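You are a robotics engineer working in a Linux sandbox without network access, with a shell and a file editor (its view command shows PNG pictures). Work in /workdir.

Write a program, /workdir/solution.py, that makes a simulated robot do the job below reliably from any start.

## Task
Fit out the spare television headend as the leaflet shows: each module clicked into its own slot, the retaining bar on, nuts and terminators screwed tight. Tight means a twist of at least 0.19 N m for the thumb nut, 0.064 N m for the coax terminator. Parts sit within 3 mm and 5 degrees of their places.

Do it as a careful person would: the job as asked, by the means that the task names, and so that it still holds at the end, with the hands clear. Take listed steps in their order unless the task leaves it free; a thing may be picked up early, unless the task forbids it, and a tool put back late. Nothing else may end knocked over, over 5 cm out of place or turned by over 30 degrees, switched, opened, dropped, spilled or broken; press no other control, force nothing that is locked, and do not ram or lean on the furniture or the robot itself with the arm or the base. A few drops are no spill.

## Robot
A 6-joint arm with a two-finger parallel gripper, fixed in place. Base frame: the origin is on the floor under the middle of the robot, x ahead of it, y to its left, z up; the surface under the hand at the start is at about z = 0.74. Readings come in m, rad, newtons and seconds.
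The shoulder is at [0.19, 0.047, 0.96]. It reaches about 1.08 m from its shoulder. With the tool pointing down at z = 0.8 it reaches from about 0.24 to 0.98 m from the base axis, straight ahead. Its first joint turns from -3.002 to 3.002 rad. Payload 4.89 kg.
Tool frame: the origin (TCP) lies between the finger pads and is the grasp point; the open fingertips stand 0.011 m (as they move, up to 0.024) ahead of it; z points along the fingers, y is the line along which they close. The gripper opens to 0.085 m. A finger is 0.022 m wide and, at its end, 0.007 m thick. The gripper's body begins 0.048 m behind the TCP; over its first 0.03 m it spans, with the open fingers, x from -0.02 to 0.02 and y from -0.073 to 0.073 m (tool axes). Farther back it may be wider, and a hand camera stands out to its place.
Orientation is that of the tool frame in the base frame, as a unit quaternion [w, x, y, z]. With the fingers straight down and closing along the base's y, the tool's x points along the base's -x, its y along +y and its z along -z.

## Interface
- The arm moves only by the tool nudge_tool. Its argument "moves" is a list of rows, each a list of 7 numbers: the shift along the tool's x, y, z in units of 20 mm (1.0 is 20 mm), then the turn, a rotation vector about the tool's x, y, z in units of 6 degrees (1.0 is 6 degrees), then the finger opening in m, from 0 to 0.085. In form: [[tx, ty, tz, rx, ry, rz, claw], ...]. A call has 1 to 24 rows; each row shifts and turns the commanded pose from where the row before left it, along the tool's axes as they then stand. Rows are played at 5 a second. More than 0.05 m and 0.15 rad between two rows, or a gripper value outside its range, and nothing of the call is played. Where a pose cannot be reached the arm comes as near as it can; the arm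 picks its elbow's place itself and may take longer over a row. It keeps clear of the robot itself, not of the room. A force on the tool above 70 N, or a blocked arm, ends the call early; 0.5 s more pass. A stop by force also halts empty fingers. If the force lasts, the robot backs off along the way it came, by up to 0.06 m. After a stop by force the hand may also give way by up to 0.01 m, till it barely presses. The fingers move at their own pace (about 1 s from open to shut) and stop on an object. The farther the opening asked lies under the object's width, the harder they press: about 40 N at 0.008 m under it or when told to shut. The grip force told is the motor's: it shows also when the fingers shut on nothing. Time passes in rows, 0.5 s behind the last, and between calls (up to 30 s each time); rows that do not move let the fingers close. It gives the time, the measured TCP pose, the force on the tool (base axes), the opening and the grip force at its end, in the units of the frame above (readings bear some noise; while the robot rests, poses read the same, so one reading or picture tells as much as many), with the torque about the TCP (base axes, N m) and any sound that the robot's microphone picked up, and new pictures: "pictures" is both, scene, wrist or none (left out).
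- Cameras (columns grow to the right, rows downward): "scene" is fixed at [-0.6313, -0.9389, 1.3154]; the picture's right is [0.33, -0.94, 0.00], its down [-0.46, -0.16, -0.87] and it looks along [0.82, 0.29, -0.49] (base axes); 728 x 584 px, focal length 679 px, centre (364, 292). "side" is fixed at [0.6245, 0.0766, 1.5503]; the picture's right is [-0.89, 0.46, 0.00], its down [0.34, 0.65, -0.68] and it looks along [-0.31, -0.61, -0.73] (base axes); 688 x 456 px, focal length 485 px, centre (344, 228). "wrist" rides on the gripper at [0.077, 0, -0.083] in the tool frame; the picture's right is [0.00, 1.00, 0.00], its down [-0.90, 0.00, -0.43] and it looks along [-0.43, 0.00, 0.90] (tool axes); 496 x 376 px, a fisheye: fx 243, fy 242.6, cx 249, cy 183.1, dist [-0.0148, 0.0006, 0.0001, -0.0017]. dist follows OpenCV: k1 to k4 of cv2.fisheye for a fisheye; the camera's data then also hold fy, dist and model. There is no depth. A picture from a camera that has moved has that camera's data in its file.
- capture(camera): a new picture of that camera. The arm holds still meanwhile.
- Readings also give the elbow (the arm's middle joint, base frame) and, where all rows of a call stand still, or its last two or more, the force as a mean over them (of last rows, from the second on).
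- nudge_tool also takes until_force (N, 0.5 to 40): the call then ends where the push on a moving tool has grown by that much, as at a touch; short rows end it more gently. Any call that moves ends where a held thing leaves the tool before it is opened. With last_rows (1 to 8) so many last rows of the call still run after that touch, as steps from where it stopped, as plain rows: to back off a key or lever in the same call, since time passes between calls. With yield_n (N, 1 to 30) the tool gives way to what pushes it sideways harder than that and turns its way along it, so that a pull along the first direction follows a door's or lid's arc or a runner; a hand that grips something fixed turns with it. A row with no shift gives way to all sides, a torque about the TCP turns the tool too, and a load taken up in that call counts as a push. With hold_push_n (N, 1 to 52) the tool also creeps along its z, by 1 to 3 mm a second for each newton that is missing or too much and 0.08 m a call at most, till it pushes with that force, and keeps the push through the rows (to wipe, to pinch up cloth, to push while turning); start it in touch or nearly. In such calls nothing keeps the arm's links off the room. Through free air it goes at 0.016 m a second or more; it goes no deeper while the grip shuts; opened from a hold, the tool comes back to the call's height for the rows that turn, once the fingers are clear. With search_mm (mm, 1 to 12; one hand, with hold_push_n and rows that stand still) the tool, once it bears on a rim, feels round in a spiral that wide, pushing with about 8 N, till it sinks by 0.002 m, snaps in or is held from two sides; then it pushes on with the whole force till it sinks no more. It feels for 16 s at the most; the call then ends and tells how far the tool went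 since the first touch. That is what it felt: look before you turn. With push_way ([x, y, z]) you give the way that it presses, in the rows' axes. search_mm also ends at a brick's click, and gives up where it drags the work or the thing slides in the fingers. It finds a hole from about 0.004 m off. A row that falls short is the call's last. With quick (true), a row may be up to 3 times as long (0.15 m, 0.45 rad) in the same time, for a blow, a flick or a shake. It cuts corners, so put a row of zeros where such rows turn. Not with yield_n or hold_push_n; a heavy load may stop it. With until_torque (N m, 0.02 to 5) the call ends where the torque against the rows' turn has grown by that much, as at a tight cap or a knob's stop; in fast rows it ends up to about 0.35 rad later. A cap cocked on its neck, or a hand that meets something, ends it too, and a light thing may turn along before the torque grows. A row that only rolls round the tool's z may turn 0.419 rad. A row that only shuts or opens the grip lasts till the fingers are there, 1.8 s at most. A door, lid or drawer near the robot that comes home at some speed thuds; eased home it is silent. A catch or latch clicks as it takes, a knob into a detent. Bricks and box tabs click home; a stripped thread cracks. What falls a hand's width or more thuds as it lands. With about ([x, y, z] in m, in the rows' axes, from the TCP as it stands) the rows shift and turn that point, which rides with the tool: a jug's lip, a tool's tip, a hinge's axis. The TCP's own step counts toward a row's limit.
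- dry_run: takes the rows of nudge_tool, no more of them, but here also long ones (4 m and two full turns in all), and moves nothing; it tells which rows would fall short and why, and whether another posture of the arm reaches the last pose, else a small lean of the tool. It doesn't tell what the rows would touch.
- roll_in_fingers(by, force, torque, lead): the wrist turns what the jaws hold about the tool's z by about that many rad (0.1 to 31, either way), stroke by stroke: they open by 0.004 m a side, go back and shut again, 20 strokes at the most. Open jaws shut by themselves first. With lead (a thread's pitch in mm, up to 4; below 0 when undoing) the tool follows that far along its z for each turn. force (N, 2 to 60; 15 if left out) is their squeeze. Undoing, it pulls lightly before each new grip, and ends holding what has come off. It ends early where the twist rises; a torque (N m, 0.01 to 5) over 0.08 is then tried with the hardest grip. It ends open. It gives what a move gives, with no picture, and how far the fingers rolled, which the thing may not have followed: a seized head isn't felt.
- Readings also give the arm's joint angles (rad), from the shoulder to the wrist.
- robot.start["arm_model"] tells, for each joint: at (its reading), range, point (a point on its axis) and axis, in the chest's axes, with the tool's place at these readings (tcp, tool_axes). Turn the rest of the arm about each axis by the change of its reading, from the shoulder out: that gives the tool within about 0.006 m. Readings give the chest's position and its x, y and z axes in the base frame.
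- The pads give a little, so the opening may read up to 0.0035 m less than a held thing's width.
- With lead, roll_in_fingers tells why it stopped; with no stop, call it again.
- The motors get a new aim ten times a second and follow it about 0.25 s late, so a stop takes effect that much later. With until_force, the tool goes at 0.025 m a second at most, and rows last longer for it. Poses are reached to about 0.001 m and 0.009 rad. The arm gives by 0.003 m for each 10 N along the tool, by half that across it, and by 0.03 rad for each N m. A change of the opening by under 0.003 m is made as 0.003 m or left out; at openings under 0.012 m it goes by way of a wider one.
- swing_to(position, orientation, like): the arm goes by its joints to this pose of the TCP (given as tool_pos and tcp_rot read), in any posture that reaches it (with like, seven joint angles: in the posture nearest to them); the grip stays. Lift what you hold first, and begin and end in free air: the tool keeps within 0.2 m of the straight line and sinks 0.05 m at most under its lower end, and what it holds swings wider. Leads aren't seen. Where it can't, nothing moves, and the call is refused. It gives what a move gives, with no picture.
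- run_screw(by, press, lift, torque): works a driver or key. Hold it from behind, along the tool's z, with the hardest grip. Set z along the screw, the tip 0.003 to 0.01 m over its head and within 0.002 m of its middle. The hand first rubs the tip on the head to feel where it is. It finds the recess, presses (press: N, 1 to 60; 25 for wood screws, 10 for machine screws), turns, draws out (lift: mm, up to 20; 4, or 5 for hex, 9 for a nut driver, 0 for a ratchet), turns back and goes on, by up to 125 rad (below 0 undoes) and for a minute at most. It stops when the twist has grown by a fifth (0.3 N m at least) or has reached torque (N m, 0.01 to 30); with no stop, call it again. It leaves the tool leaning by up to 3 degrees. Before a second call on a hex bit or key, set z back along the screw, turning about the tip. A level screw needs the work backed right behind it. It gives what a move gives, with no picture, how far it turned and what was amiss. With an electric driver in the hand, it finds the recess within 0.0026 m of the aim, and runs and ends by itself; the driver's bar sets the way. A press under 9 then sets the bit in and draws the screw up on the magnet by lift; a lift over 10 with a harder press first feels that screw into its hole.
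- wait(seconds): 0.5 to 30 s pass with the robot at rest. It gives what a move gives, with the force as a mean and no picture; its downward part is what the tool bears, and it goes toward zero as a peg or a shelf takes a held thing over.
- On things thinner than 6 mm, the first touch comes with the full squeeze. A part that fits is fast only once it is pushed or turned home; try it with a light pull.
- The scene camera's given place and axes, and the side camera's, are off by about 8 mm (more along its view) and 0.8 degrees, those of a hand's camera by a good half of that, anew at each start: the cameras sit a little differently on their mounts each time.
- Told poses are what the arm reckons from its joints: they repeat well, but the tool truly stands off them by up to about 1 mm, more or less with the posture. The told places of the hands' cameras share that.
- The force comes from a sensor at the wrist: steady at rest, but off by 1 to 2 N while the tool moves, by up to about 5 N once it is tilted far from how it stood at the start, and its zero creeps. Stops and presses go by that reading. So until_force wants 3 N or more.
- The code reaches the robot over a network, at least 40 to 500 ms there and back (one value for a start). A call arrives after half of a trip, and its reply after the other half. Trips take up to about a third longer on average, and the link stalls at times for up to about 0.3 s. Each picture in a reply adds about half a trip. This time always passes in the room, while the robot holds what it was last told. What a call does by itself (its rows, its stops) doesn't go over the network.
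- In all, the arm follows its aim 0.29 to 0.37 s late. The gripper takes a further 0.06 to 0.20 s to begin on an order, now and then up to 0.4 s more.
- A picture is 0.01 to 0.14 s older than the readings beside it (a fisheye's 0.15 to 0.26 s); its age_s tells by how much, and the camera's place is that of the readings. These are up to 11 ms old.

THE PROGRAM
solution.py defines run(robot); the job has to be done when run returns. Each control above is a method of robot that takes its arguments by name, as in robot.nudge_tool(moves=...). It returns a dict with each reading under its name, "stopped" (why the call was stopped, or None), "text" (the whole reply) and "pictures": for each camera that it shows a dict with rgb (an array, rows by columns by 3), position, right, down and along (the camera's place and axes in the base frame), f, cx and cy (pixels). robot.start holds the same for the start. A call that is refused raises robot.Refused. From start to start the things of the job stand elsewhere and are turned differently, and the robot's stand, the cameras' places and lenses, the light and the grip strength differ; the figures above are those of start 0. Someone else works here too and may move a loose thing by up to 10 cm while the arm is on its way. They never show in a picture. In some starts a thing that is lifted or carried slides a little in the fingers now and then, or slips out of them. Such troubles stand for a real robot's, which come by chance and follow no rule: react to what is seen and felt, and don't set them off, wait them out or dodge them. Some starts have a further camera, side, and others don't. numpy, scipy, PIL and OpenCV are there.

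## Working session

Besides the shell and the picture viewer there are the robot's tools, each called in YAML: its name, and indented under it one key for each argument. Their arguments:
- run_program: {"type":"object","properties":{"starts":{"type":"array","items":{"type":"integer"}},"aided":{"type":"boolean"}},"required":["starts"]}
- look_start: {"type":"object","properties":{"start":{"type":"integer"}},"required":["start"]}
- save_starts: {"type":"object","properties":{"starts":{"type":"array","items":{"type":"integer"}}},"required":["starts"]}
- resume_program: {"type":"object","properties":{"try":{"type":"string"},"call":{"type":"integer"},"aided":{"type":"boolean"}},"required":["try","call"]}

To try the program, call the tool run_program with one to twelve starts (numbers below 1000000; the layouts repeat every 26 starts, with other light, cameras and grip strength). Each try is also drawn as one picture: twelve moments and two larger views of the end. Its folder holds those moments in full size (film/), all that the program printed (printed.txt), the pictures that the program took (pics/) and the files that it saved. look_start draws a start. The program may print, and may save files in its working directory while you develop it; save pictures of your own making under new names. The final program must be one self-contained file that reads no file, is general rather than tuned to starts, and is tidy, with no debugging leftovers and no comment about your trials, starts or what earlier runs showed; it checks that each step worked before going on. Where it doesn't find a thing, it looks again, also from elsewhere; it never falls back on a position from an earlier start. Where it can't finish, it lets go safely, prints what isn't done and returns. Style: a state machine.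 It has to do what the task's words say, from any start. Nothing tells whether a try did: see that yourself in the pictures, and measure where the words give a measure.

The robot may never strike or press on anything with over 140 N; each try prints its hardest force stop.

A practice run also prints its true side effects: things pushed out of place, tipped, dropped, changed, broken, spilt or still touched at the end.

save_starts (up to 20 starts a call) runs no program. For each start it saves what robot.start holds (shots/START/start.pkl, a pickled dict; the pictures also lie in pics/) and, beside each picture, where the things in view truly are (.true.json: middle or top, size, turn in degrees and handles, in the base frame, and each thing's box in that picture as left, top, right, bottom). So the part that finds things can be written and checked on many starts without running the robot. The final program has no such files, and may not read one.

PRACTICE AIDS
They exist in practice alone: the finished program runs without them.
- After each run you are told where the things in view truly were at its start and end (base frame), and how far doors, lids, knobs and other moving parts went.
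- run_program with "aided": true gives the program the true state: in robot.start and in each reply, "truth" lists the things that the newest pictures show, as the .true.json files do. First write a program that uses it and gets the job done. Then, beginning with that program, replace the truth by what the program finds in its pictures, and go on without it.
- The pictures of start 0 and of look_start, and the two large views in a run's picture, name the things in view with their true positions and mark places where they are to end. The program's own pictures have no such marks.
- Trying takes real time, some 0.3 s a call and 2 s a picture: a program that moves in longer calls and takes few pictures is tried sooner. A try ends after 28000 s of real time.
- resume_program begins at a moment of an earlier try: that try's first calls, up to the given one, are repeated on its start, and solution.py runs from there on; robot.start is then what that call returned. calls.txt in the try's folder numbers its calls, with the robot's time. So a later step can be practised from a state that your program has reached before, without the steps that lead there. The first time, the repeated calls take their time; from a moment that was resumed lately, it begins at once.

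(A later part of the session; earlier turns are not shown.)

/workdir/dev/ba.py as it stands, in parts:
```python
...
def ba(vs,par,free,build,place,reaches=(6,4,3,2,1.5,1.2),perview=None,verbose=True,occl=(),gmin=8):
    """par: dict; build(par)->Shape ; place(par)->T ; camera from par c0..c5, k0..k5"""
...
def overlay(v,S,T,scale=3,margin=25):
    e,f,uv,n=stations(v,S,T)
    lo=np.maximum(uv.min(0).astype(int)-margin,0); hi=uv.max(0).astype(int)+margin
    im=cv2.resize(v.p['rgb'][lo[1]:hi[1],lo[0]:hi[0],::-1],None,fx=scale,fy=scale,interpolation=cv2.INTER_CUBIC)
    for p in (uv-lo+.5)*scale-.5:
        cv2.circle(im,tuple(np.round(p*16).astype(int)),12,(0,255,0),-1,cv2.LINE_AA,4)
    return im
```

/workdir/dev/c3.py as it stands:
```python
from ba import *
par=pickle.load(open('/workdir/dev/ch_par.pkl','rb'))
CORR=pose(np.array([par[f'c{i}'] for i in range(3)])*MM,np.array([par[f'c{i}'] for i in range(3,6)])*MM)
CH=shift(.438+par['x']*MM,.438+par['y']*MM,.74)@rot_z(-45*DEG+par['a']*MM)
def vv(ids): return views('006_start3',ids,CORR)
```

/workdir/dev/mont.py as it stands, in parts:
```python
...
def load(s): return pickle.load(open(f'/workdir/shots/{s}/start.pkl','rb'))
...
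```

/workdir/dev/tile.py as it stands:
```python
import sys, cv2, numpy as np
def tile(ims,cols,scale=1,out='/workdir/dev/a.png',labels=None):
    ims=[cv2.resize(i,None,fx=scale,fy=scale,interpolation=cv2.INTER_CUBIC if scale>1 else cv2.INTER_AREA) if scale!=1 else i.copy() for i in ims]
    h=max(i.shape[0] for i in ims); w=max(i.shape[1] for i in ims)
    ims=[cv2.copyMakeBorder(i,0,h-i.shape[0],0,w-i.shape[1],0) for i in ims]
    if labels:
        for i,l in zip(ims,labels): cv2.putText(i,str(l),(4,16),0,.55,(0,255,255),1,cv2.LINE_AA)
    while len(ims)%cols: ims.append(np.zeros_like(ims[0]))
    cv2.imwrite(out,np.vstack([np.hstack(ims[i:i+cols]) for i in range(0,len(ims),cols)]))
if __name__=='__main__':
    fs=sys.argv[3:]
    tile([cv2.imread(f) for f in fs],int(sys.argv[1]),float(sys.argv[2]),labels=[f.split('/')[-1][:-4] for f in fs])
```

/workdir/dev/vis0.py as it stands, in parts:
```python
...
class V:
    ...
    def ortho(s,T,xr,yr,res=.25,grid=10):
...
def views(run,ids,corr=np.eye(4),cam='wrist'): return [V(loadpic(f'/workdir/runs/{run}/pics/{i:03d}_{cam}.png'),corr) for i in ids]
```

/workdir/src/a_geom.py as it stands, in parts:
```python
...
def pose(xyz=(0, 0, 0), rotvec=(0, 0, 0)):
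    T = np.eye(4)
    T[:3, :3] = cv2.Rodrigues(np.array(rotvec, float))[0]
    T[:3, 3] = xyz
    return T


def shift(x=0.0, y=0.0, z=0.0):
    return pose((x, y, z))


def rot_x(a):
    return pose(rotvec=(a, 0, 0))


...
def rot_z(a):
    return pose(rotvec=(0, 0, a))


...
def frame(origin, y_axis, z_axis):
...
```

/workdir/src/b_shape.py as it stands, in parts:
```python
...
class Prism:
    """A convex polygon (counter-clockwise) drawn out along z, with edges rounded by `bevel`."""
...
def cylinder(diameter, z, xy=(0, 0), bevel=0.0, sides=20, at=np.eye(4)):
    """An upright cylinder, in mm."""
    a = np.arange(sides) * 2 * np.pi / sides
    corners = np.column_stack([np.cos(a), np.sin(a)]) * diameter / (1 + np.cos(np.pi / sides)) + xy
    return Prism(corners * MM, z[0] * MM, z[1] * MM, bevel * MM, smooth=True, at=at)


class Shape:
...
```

View /workdir/dev/a.png

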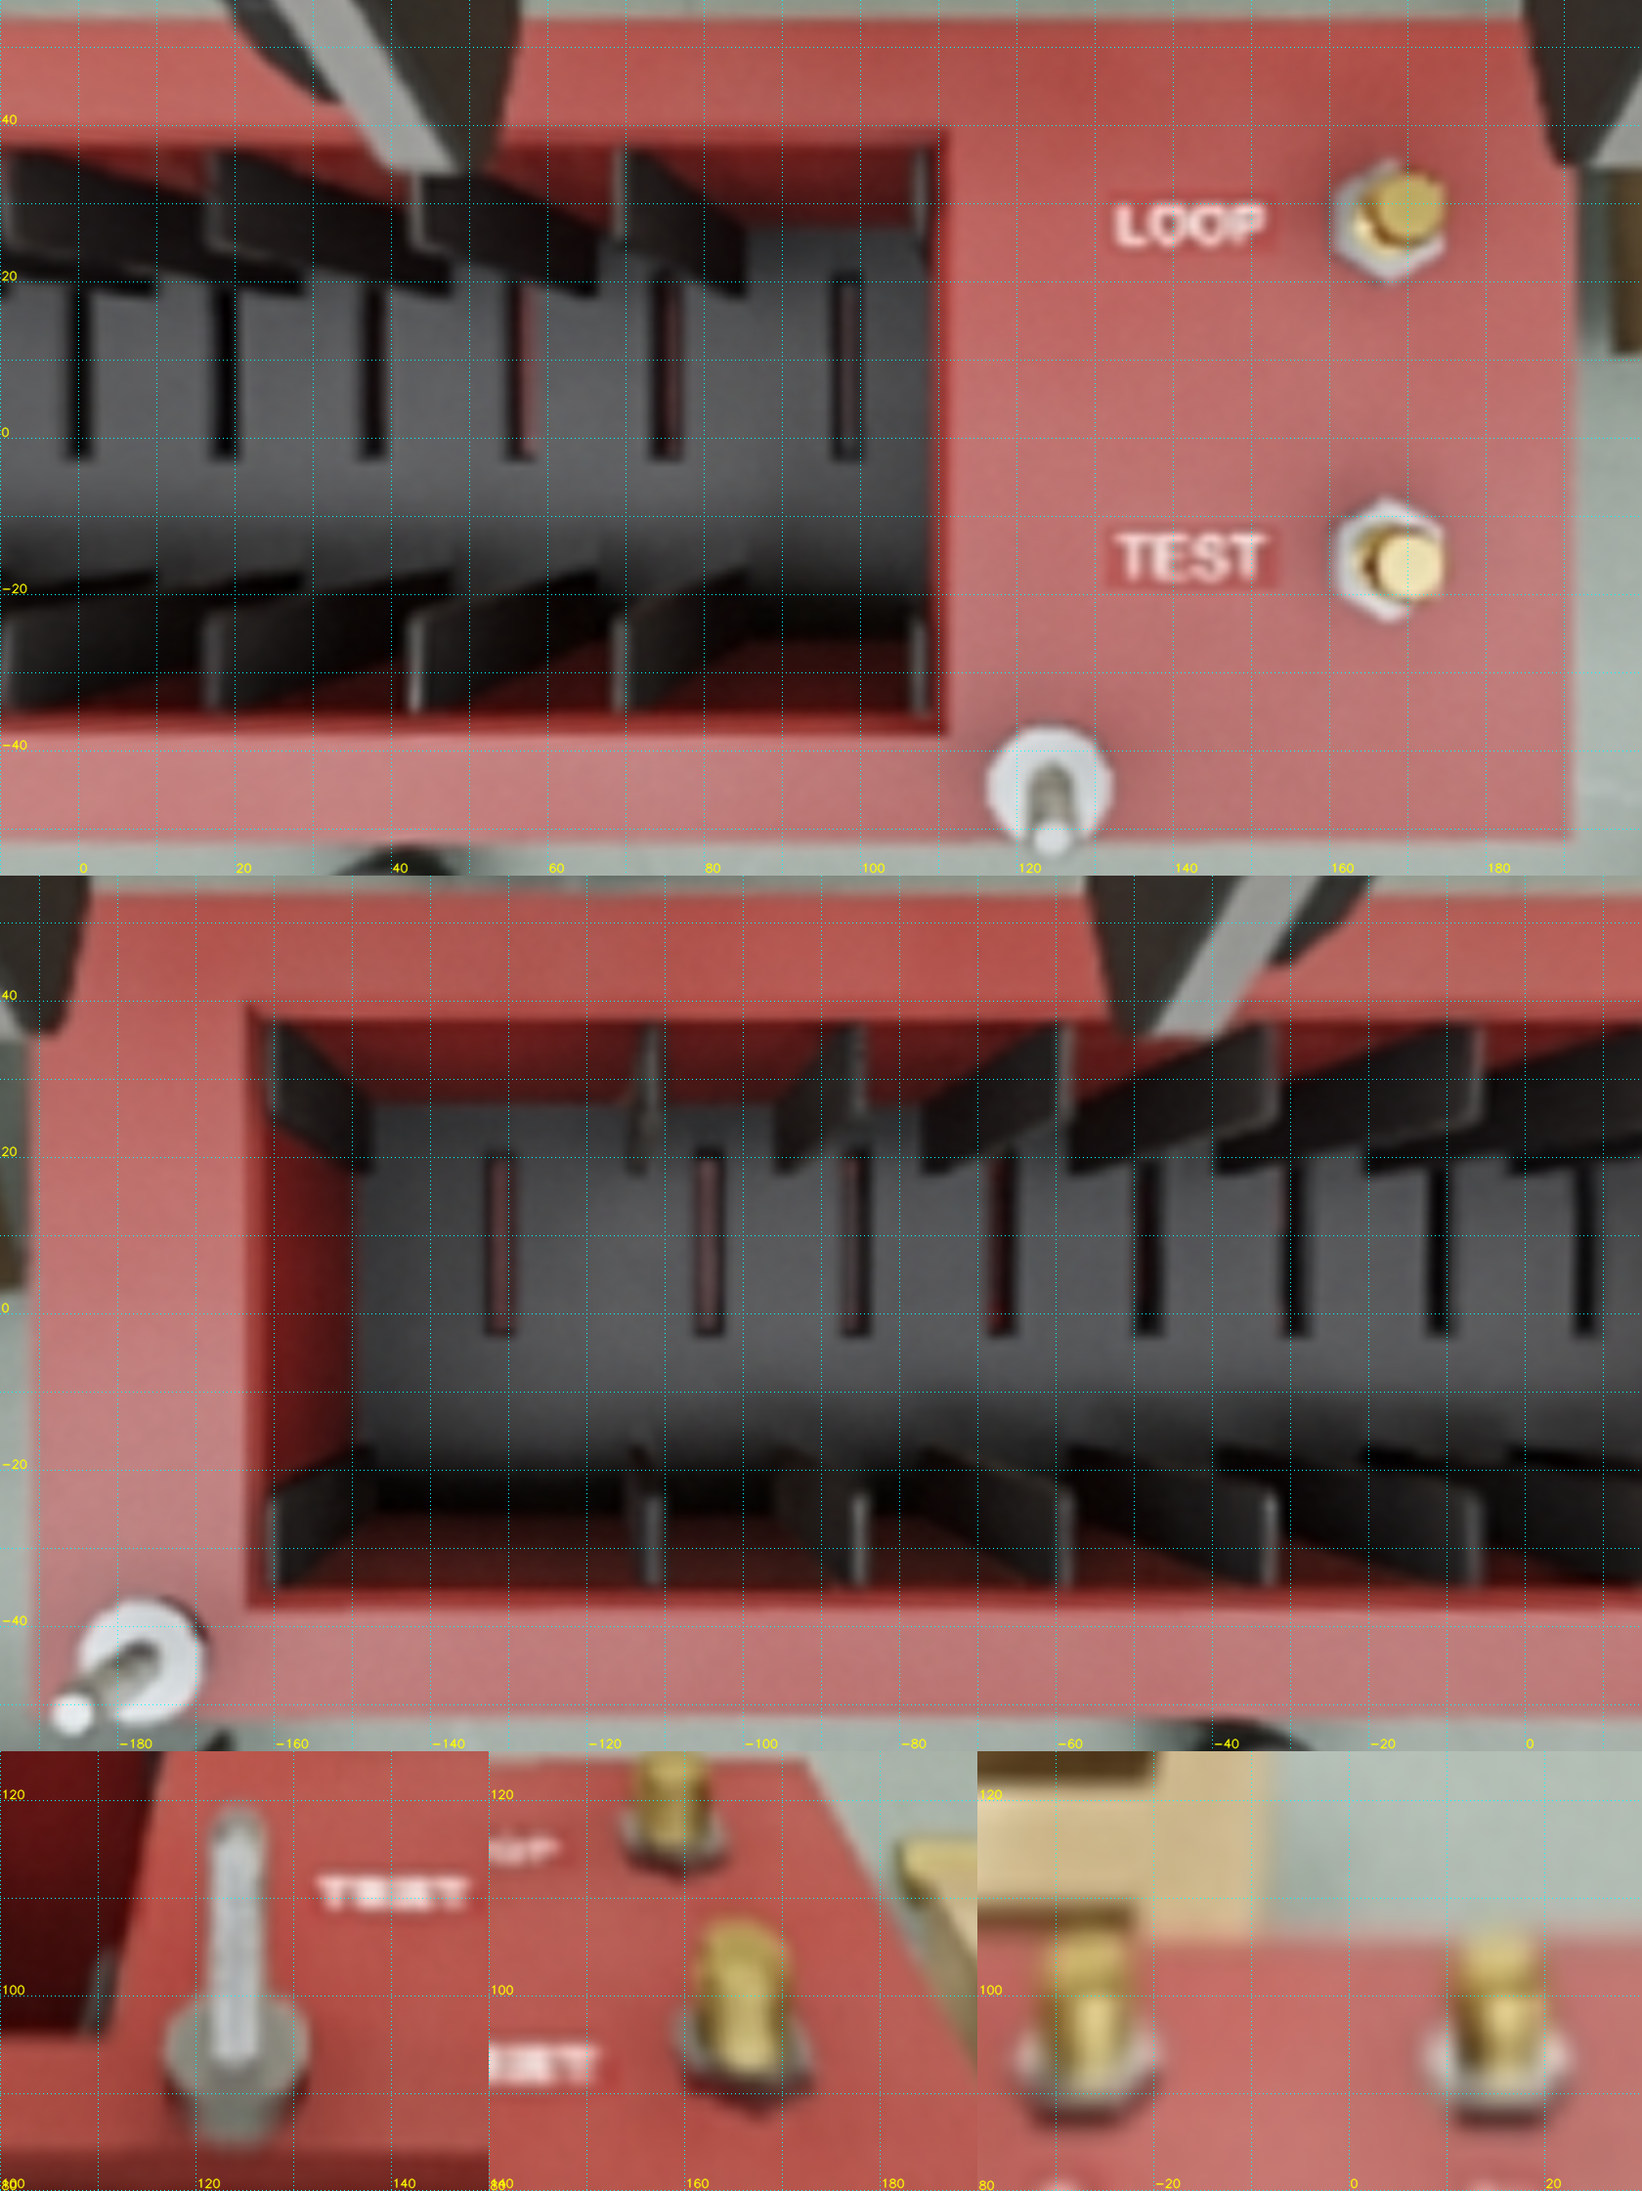

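```bash
cd /workdir/dev && cat > m_ch.py <<'E'
from ba import *
vs=views('006_start3',[2,4,7,9,12,16,18,21,23,26,28,30,33])
def build(p):
    H=p['H'];t=p['t']
    s=[box(p['L'],p['W'],(H-t,H)),box(p['wL'],p['wW'],(p['ft'],H-t)),box(p['fL'],p['fW'],(0,p['ft']))]
    for x in (p['s0'],p['s1']):
        s+=[cylinder(p['sd'],(H+p['wh'],p['sh']),(x,p['sy']),sides=12),cylinder(p['wd'],(H+p['wh']-1,H+p['wh']),(x,p['sy']))]
    for y in (p['py0'],p['py1']):
        s+=[cylinder(p['pd'],(H+2.5,p['ph']),(p['px'],y),sides=12),cylinder(p['hd'],(H,H+2.5),(0,0),sides=6,at=shift(p['px']*MM,y*MM)@rot_z(np.pi/2))]
    return Shape(*s)
def place(p): return shift(.438+p['x']*MM,.438+p['y']*MM,.74+p['z']*MM)@rot_z(-45*DEG+p['a']*MM)
par=pickle.load(open('/workdir/dev/ch_par.pkl','rb'))
par={k:v for k,v in par.items() if k[0]=='c'}
par.update(H=91,t=2,L=380,W=104,wL=380,wW=78,ft=4,fL=380,fW=104,x=-.5,y=-.6,z=0,a=1,s0=-175.2,s1=124.4,sy=-44,sd=5.5,sh=117,wd=15,wh=4,px=166.5,py0=-17,py1=25,pd=9,ph=104.5,hd=14)
C=[f'c{i}' for i in range(6)]
F=C+['H','x','y','a','L','W','wL','wW','fL','fW','ft','t','dcx','dcy']
F+=['s0','s1','sy','sd','sh','wd','wh','px','py0','py1','pd','ph','hd']
ba(vs,par,F,build,place,(2,2,1.5,1.5,1.2))
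ba(vs,par,F+['df','dk'],build,place,(1.5,1.2,1.2),perview=.3)
pickle.dump(par,open('/workdir/dev/ch_par.pkl','wb'))
tile([overlay(vs[i],build(par),place(par),3,8) for i in (8,11)],1)
E
python3 m_ch.py; cp a.png b.png; F=($(ls ../runs/006_start3/pics/*_wrist.png)); python3 tile.py 4 1 ${F[@]:27:24}
```

```text
n 7409 med 0.217
c0=-0.93 c1=-1.51 c2=-0.54 c3=-9.73(±0.2) c4=-4.25(±0.4) c5=4.12 H=90.98 x=-0.36 y=-0.66 a=0.92 L=379.93(±0.1) W=103.86 wL=380.13 wW=76.43 fL=385.33(±0.2) fW=99.62 ft=0.00 t=-0.18 dcx=-0.11(±0.1) dcy=-0.21 s0=-174.97 s1=124.11 sy=-44.05 sd=4.46 sh=118.08 wd=14.76 wh=4.36 px=166.34 py0=-15.73 py1=26.01 pd=7.86 ph=103.72 hd=14.18
n 7459 med 0.179
c0=-0.87 c1=-1.61 c2=-1.19(±0.2) c3=-11.39(±0.3) c4=-3.93(±0.4) c5=4.03(±0.1) H=90.94 x=-0.37 y=-0.70 a=0.97(±0.2) L=380.14(±0.1) W=103.94 wL=380.33(±0.1) wW=76.58 fL=385.87(±0.2) fW=99.82(±0.1) ft=0.02 t=-0.13 dcx=0.13(±0.1) dcy=0.30 s0=-175.06 s1=124.13 sy=-44.07 sd=4.29 sh=118.10 wd=14.76 wh=4.38 px=166.40 py0=-15.87 py1=26.14 pd=7.48 ph=103.82 hd=14.14 df=0.39(±0.1) dk=0.04
perview [[-0.1, 0.1, 0.0], [0.1, 0.1, -0.0], [-0.1, -0.1, -0.2], [0.0, -0.0, 0.1], [-0.0, -0.0, -0.0], [0.1, 0.2, 0.0], [-0.0, -0.1, 0.0], [-0.2, -0.1, -0.0], [0.2, -0.0, 0.0], [0.0, -0.0, 0.0], [-0.1, -0.1, 0.0], [0.0, 0.0, -0.1], [0.0, -0.0, 0.1]]
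```

View /workdir/dev/a.png

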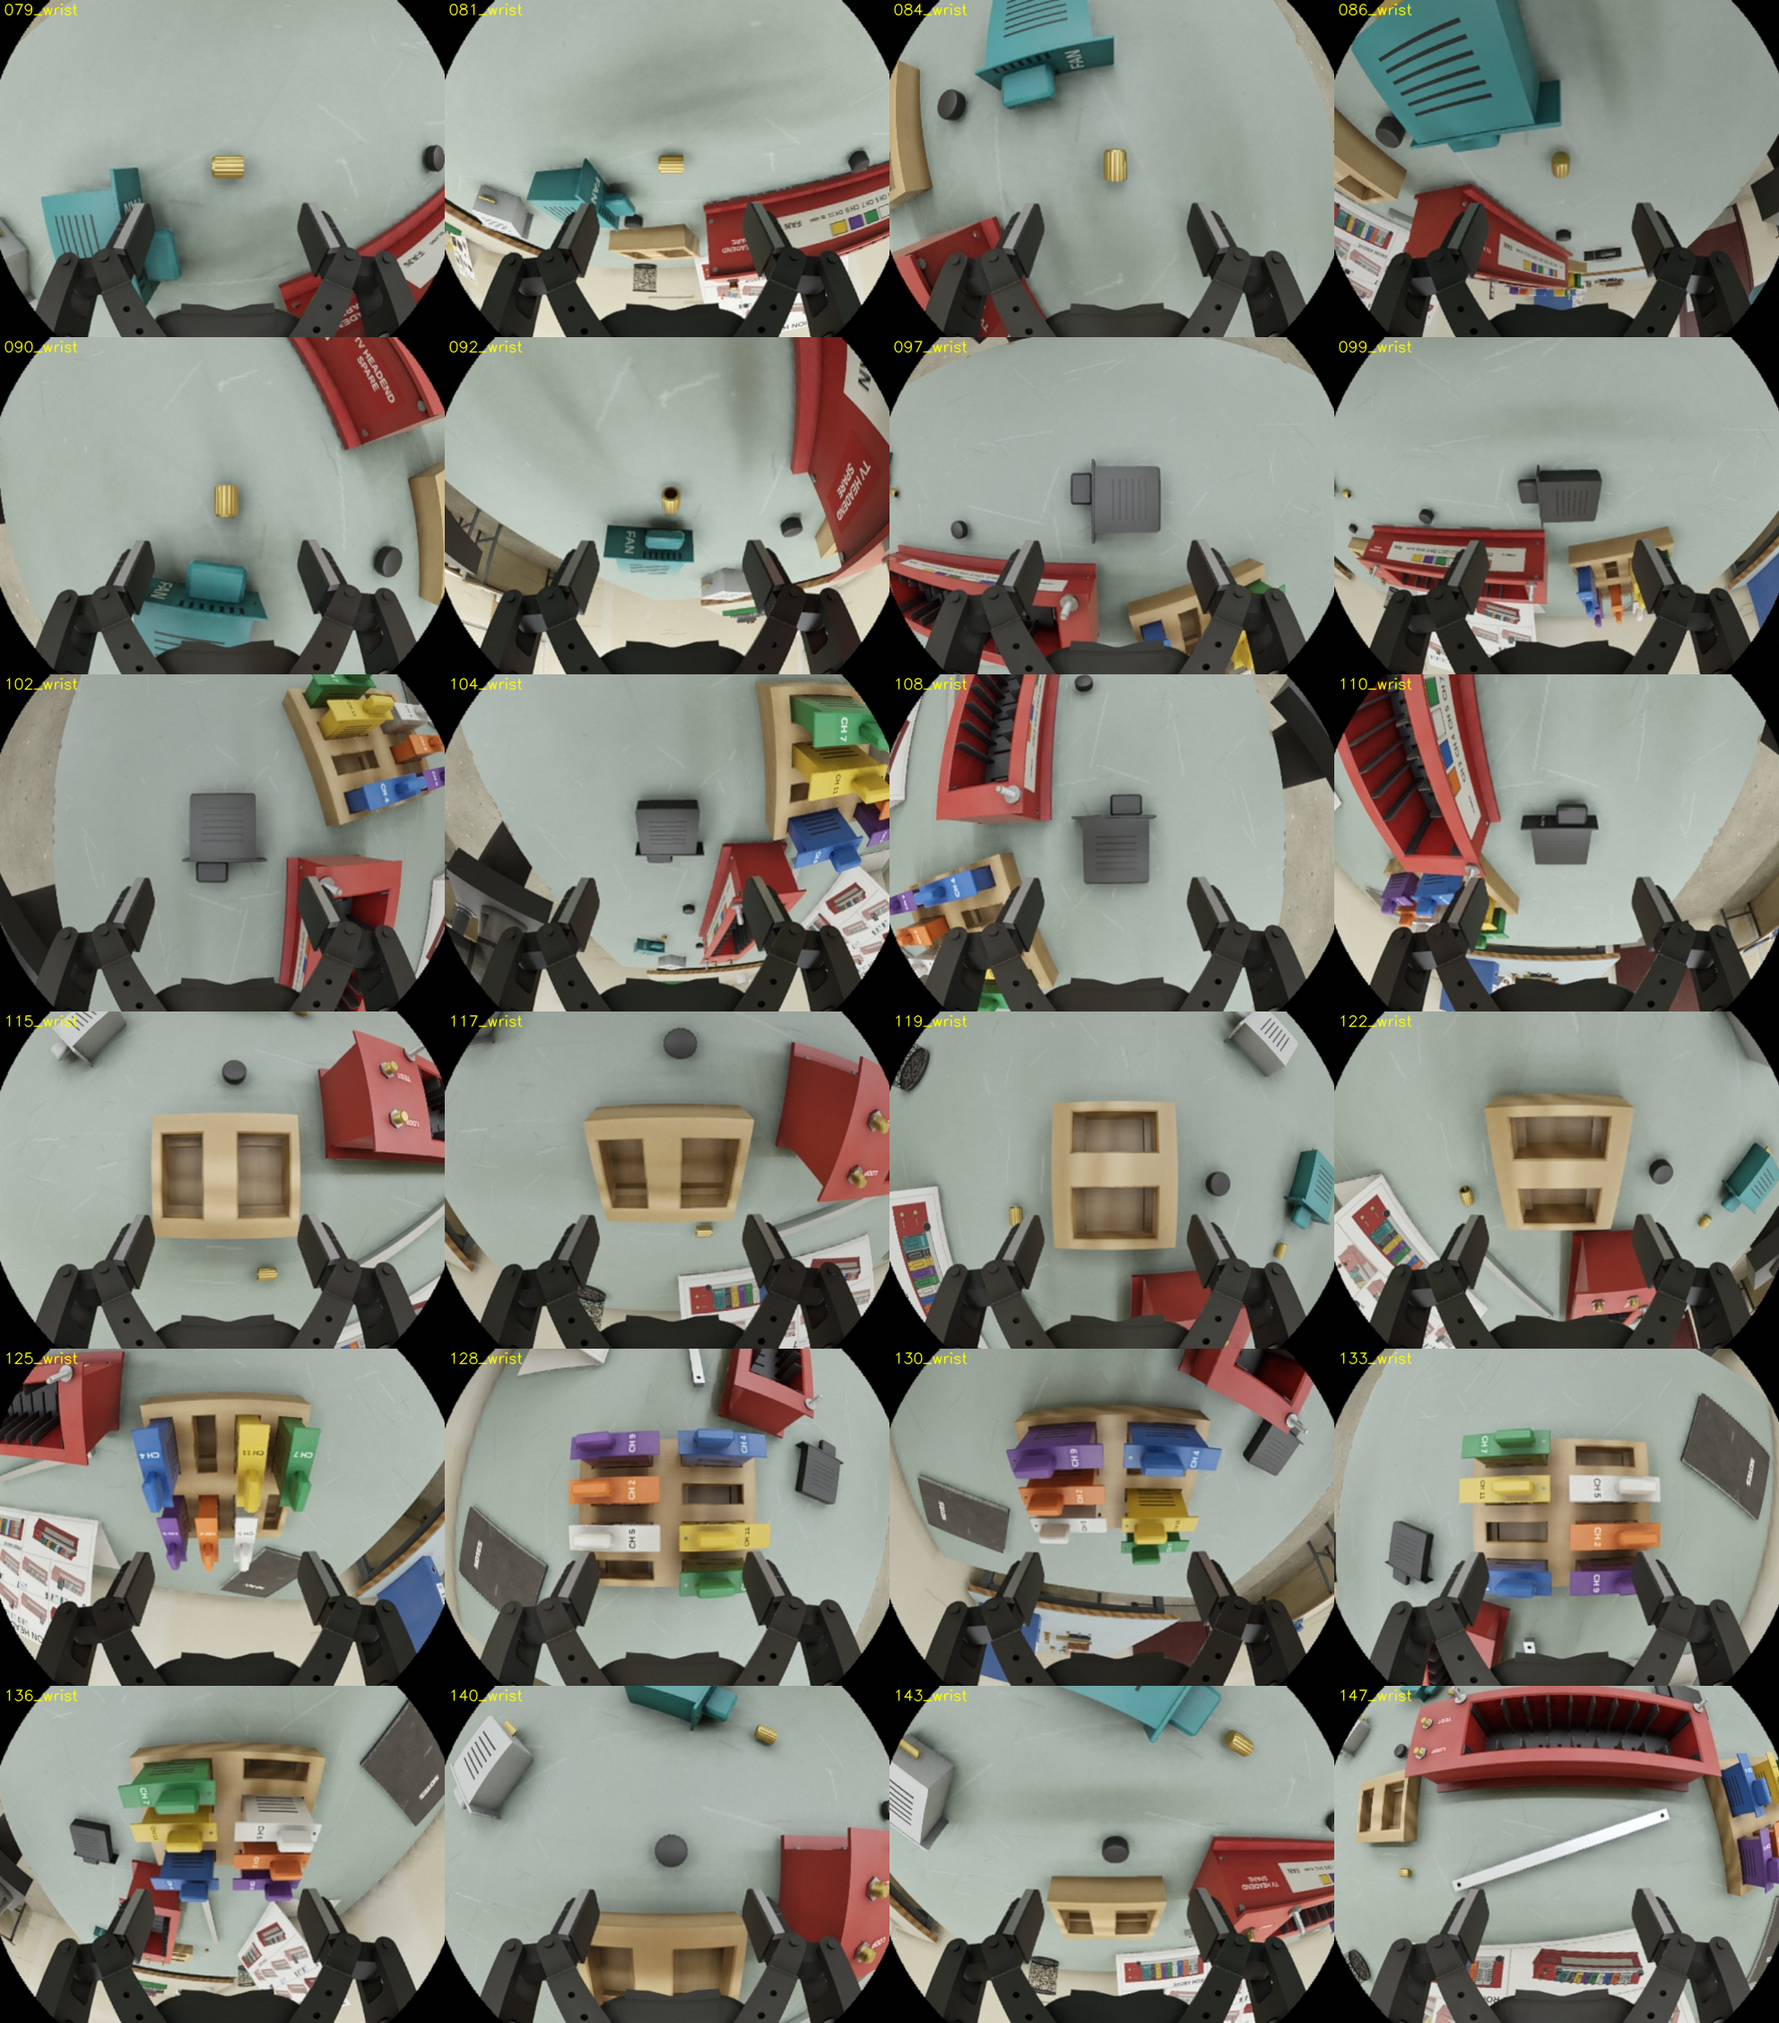

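```bash
cd /workdir/dev && cat > m_mod.py <<'E'
from c3 import *
cam={k:par[k] for k in par if k[0]=='c' or k in('df','dcx','dcy','dk')}
def build(p):
    s=[box(p['T'],p['Wb'],(-p['Hb'],0),p['bv']),box(p['Tf'],(p['f0'],p['f1']),(0,p['tf'])),
       box(p['th'],(p['h0'],p['h1']),(p['tf'],p['hh']),p['hb'])]
    if p['cl']>0: s+=[box(p['tc'],(p['k0'],p['k1']),(-p['Hb']-p['cl'],-p['Hb']))]
    return Shape(*s)
def lying(c,zaz,up,T):
    z=np.array([np.cos(zaz*DEG),np.sin(zaz*DEG),0]); y=np.cross(z,UP*up)
    F=frame([c[0],c[1],.74+T/2*MM],y,z); return F
out=[]
for name,ids,c,zaz,up,T,cl in [('power',[38,40,43,45,49,51,55],(.691,.008),1,1,44,8),('fan',[60,62,65,67,79,84,86,90,92],(.555,.136),123,1,34,8),('filler',[97,99,102,104,108,110],(.198,.501),-46,1,22,0)]:
    p=dict(cam,T=T,Wb=70,Hb=72,bv=2,Tf=T+3,f0=-50,f1=42,tf=2,th=12,h0=-4,h1=32,hh=26,hb=3,cl=cl,tc=3,k0=-3,k1=28)
    T0=lying(c,zaz,up,T)@shift(0,.004,.027 if cl else .023)
    place=lambda p:T0@pose(np.array([p.get(k,0) for k in'xyz'])*MM,np.array([p.get(k,0) for k in('ra','rb','rc')])*MM)
    vs=vv(ids); P=['x','y','z','ra','rb','rc']
    print(name)
    ba(vs,p,P,build,place,(6,5,4),verbose=False)
    D=['T','Wb','Hb','Tf','f0','f1','tf','th','h0','h1','hh']+(['cl','tc','k0','k1'] if cl else [])
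    ba(vs,p,P+D,build,place,(4,4,3,3,2,2),verbose=False)
    ba(vs,p,P+D+['bv','hb'],build,place,(2,1.5,1.5,1.2))
    Tm=place(p); print(Tm[:3,3],Tm[2,:3])
    out+=[overlay(vs[i],build(p),Tm,3,10) for i in (0,1,2,-1)]
tile(out,4)
E
python3 m_mod.py
```

```text
power
n 1147 med 0.32
x=-0.52 y=-0.63 z=2.37 ra=-0.61(±0.4) rb=17.32(±0.5) rc=-0.22(±0.5) T=46.31(±0.2) Wb=73.55 Hb=75.96 Tf=42.46(±0.2) f0=-48.11 f1=44.46 tf=-0.34 th=8.05(±0.4) h0=-3.34 h1=30.66(±0.1) hh=25.13(±0.1) cl=6.93 tc=-0.02(±0.1) k0=-2.90(±0.1) k1=27.35(±0.1) bv=3.68(±0.3) hb=3.65(±0.4)
[0.7204 0.0051 0.7615] [0.9999 0.0002 0.0173]
fan
n 1042 med 0.226
x=-0.48 y=-3.27 z=1.50 ra=1.23(±0.4) rb=13.56(±0.5) rc=5.81(±0.5) T=35.90(±0.3) Wb=72.51(±0.1) Hb=74.42 Tf=35.71(±0.1) f0=-47.78 f1=44.36(±0.1) tf=-0.12 th=11.82(±0.4) h0=-4.11(±0.1) h1=30.31(±0.1) hh=24.52(±0.1) cl=7.96 tc=-0.85(±0.2) k0=-2.89 k1=27.58(±0.1) bv=1.18(±0.3) hb=3.57(±0.4)
[0.5401 0.1603 0.7565] [ 0.9999 -0.0058  0.0136]
filler
n 670 med 0.313
x=-0.90 y=-0.49 z=3.60 ra=4.94(±0.5) rb=10.84(±0.5) rc=2.77(±0.5) T=23.73(±0.4) Wb=72.82(±0.1) Hb=75.09 Tf=20.66(±0.3) f0=-48.05(±0.1) f1=42.35(±0.1) tf=-0.09 th=11.29(±0.4) h0=-5.49(±0.1) h1=29.12(±0.1) hh=24.22(±0.1) bv=2.61(±0.4) hb=3.52(±0.4)
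[0.214  0.4794 0.7501] [ 0.9999 -0.0027  0.0108]
```

View /workdir/dev/a.png

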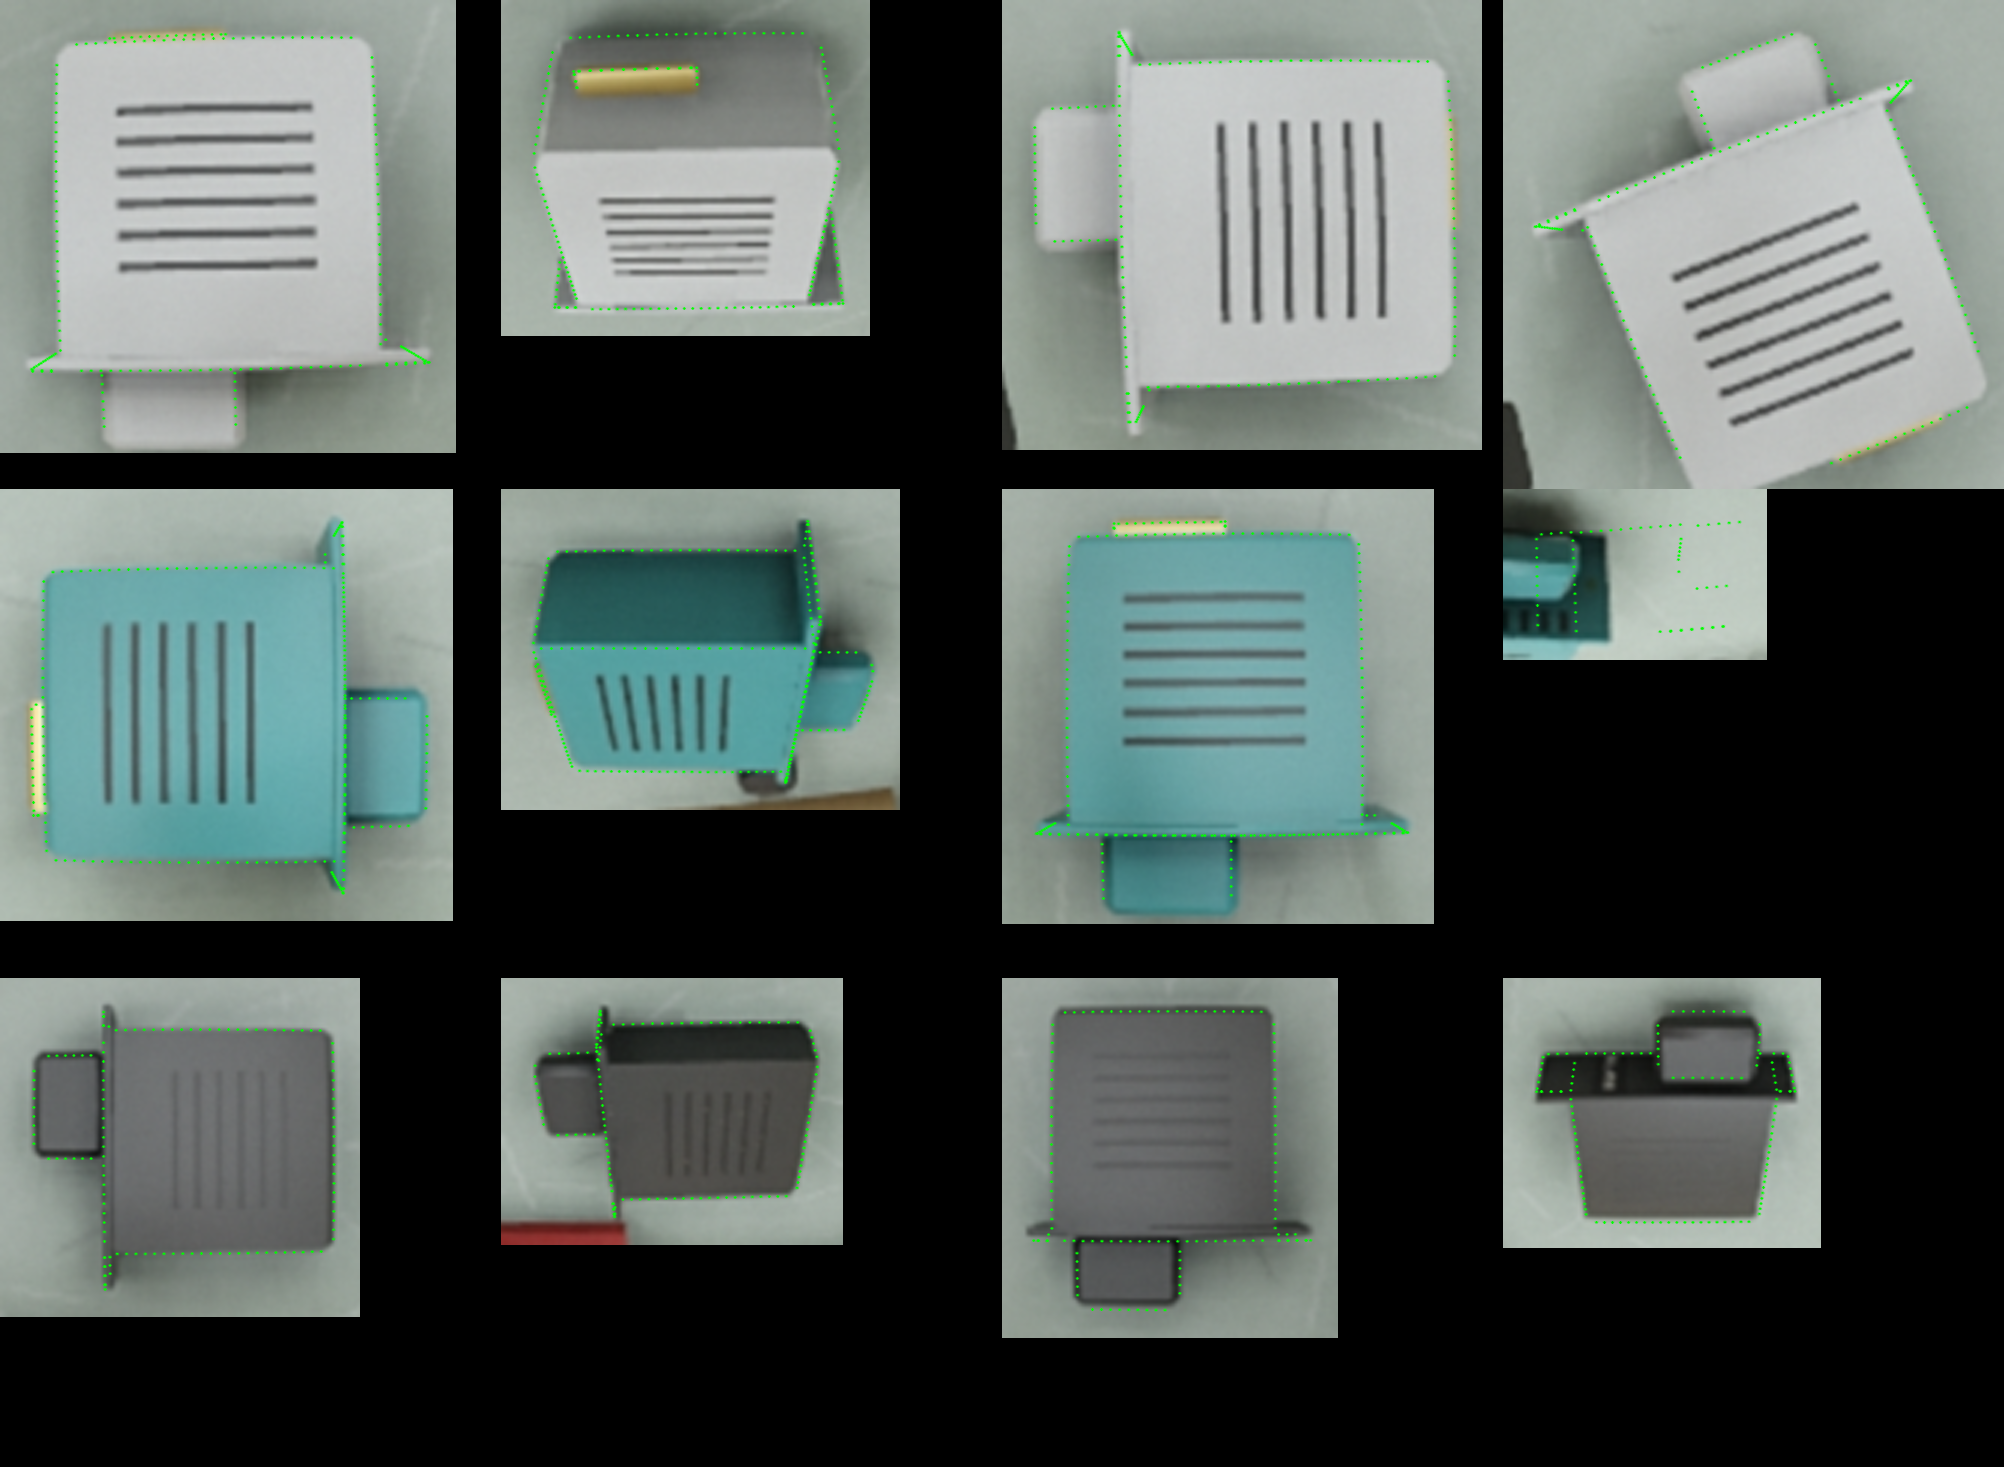

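```bash
cd /workdir/dev && cat > m_mod.py <<'E'
from c3 import *
cam={k:par[k] for k in par if k[0]=='c' or k in('df','dcx','dcy','dk')}
YZ=frame([0,0,0],[0,0,1],[1,0,0])
def build(p):
    w=p['Wb']/2;H=p['Hb'];c=3
    s=[Prism(np.array([(-w+c,-H),(w-c,-H),(w,-H+c),(w,0),(-w,0),(-w,-H+c)])*MM,-p['T']/2*MM,p['T']/2*MM,at=YZ),box(p['Tf'],(p['f0'],p['f1']),(0,p['tf'])),
       box(p['th'],(p['h0'],p['h1']),(p['tf']-2,p['hh']),p['hb'])]
    if p['cl']>0: s+=[box(p['tc'],(p['k0'],p['k1']),(-p['Hb']-p['cl'],-p['Hb']))]
    return Shape(*s)
def lying(c,zaz,up,T):
    z=np.array([np.cos(zaz*DEG),np.sin(zaz*DEG),0]); y=np.cross(z,UP*up)
    F=frame([c[0],c[1],.74+T/2*MM],y,z); return F
out=[]
P=['x','y','z','ra','rb','rc']
def dp(p): return pose(np.array([p.get(k,0) for k in'xyz'])*MM,np.array([p.get(k,0) for k in('ra','rb','rc')])*MM)
for name,ids,T0,T,cl in [('power',[38,40,43,45,49,51,55],lying((.691,.008),1,1,45),45,8),('fan',[60,62,65,67,79,84,86,90],lying((.555,.136),123,1,35),35,8),('filler',[97,99,102,104,108,110],lying((.198,.501),-46,1,23),23,0),
    ('blue',[26,33,102,104,125,128,130,133,136],shift(.288,.659,.799)@rot_z(-30*DEG),23,8),('yellow',[102,104,125,128,130,133,136],shift(.209,.704,.799)@rot_z(-30*DEG),23,8)]:
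    p=dict(cam,T=T,Wb=72,Hb=72,Tf=T+2,f0=-48,f1=44,tf=2.5,th=14,h0=-4,h1=32,hh=27,hb=2.5,cl=cl,tc=4,k0=-3,k1=27.5)
    T0=T0@shift(0,.002,.0265 if cl else .0225)
    place=lambda p:T0@dp(p)
    vs=vv(ids); 
    print(name)
    oc=[(Shape(box(400,400,(-100,36))),shift(.256,.74,.74))] if name in('blue','yellow') else []
    ba(vs,p,P,build,place,(5,4,3,2),verbose=False,occl=oc)
    D=['T','Wb','f0','f1','th','h0','h1','hh','Tf']+(['Hb'] if not oc else [])+(['cl','k0','k1'] if cl and not oc else [])
    ba(vs,p,P+D,build,place,(2,2,1.5,1.5,1.2),occl=oc)
    Tm=place(p); print(Tm[:3,3],Tm[2,:3])
    out+=[overlay(vs[i],build(p),Tm,3,10) for i in ((1,-1) if not oc else (-2,-3))]
tile(out,5)
E
python3 m_mod.py
```

```text
power
n 1325 med 0.303
x=-0.59 y=1.16 z=0.01 ra=-0.02(±0.3) rb=12.37(±0.5) rc=1.53(±0.5) T=43.55(±0.1) Wb=72.47 f0=-47.54 f1=43.60(±0.1) th=12.62(±0.4) h0=-3.22 h1=29.95(±0.1) hh=26.85 Tf=43.71(±0.2) Hb=72.45 cl=6.62 k0=-2.90(±0.1) k1=27.04(±0.2)
[0.7176 0.0053 0.7619] [ 0.9999 -0.0015  0.0124]
fan
n 1161 med 0.293
x=-0.90 y=-1.36 z=-0.64 ra=2.65(±0.4) rb=7.40(±0.5) rc=-2.01(±0.5) T=33.95 Wb=72.60 f0=-47.99 f1=43.82 th=11.77(±0.3) h0=-3.68 h1=29.98(±0.1) hh=27.07 Tf=36.48(±0.1) Hb=71.73 cl=7.01 k0=-3.00(±0.1) k1=27.08(±0.1)
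[0.5415 0.158  0.7566] [1.     0.002  0.0074]Traceback (most recent call last):
  File "/workdir/dev/m_mod.py", line 28, in <module>
    out+=[overlay(vs[i],build(p),Tm,3,10) for i in ((1,-1) if not oc else (-2,-3))]
          ~~~~~~~^^^^^^^^^^^^^^^^^^^^^^^^
  File "/workdir/dev/ba.py", line 68, in overlay
    lo=np.maximum(uv.min(0).astype(int)-margin,0); hi=uv.max(0).astype(int)+margin
                  ~~~~~~^^^
    return umr_minimum(a, axis, None, out, keepdims, initial, where)
ValueError: zero-size array to reduction operation minimum which has no identity
```

```bash
cd /workdir/dev && cp a.png b.png && python3 - <<'E'
from c3 import *
a,b,c,d,e,f,g,h,i,j=vv([115,119,128,133,147,140,143,84,92,79])
MS=shift(.698,.278,.776)@rot_z(-45*DEG); CS=shift(.256,.7295,.776)@rot_z(-30*DEG)
o=[a.ortho(MS,(-75,75),(-65,65),.25),b.ortho(MS,(-75,75),(-65,65),.25),c.ortho(CS,(-100,100),(-120,120),.4,20),d.ortho(CS,(-100,100),(-120,120),.4,20)]
B=shift(.541,.534,.754)@rot_z(154*DEG)
o+=[np.vstack([e.ortho(B,(-170,-120),(-15,15),.1),e.ortho(B,(120,170),(-15,15),.1)])]
N=shift(.615,.207,.757); Tm=shift(.472,.193,.7475)@rot_z(-64*DEG)
o+=[np.hstack([np.vstack([f.ortho(N,(-18,18),(-18,18),.125),g.ortho(N@rot_z(-45*DEG)@rot_x(np.pi/2),(-18,18),(-26,10),.125)]),np.vstack([h.ortho(Tm,(-18,18),(-18,18),.125),i.ortho(Tm@rot_z(np.pi/2)@rot_x(np.pi/2)@shift(z=-.01),(-18,18),(-18,18),.125)])])]
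tile(o,3)
E
```

```text
(no output)
```

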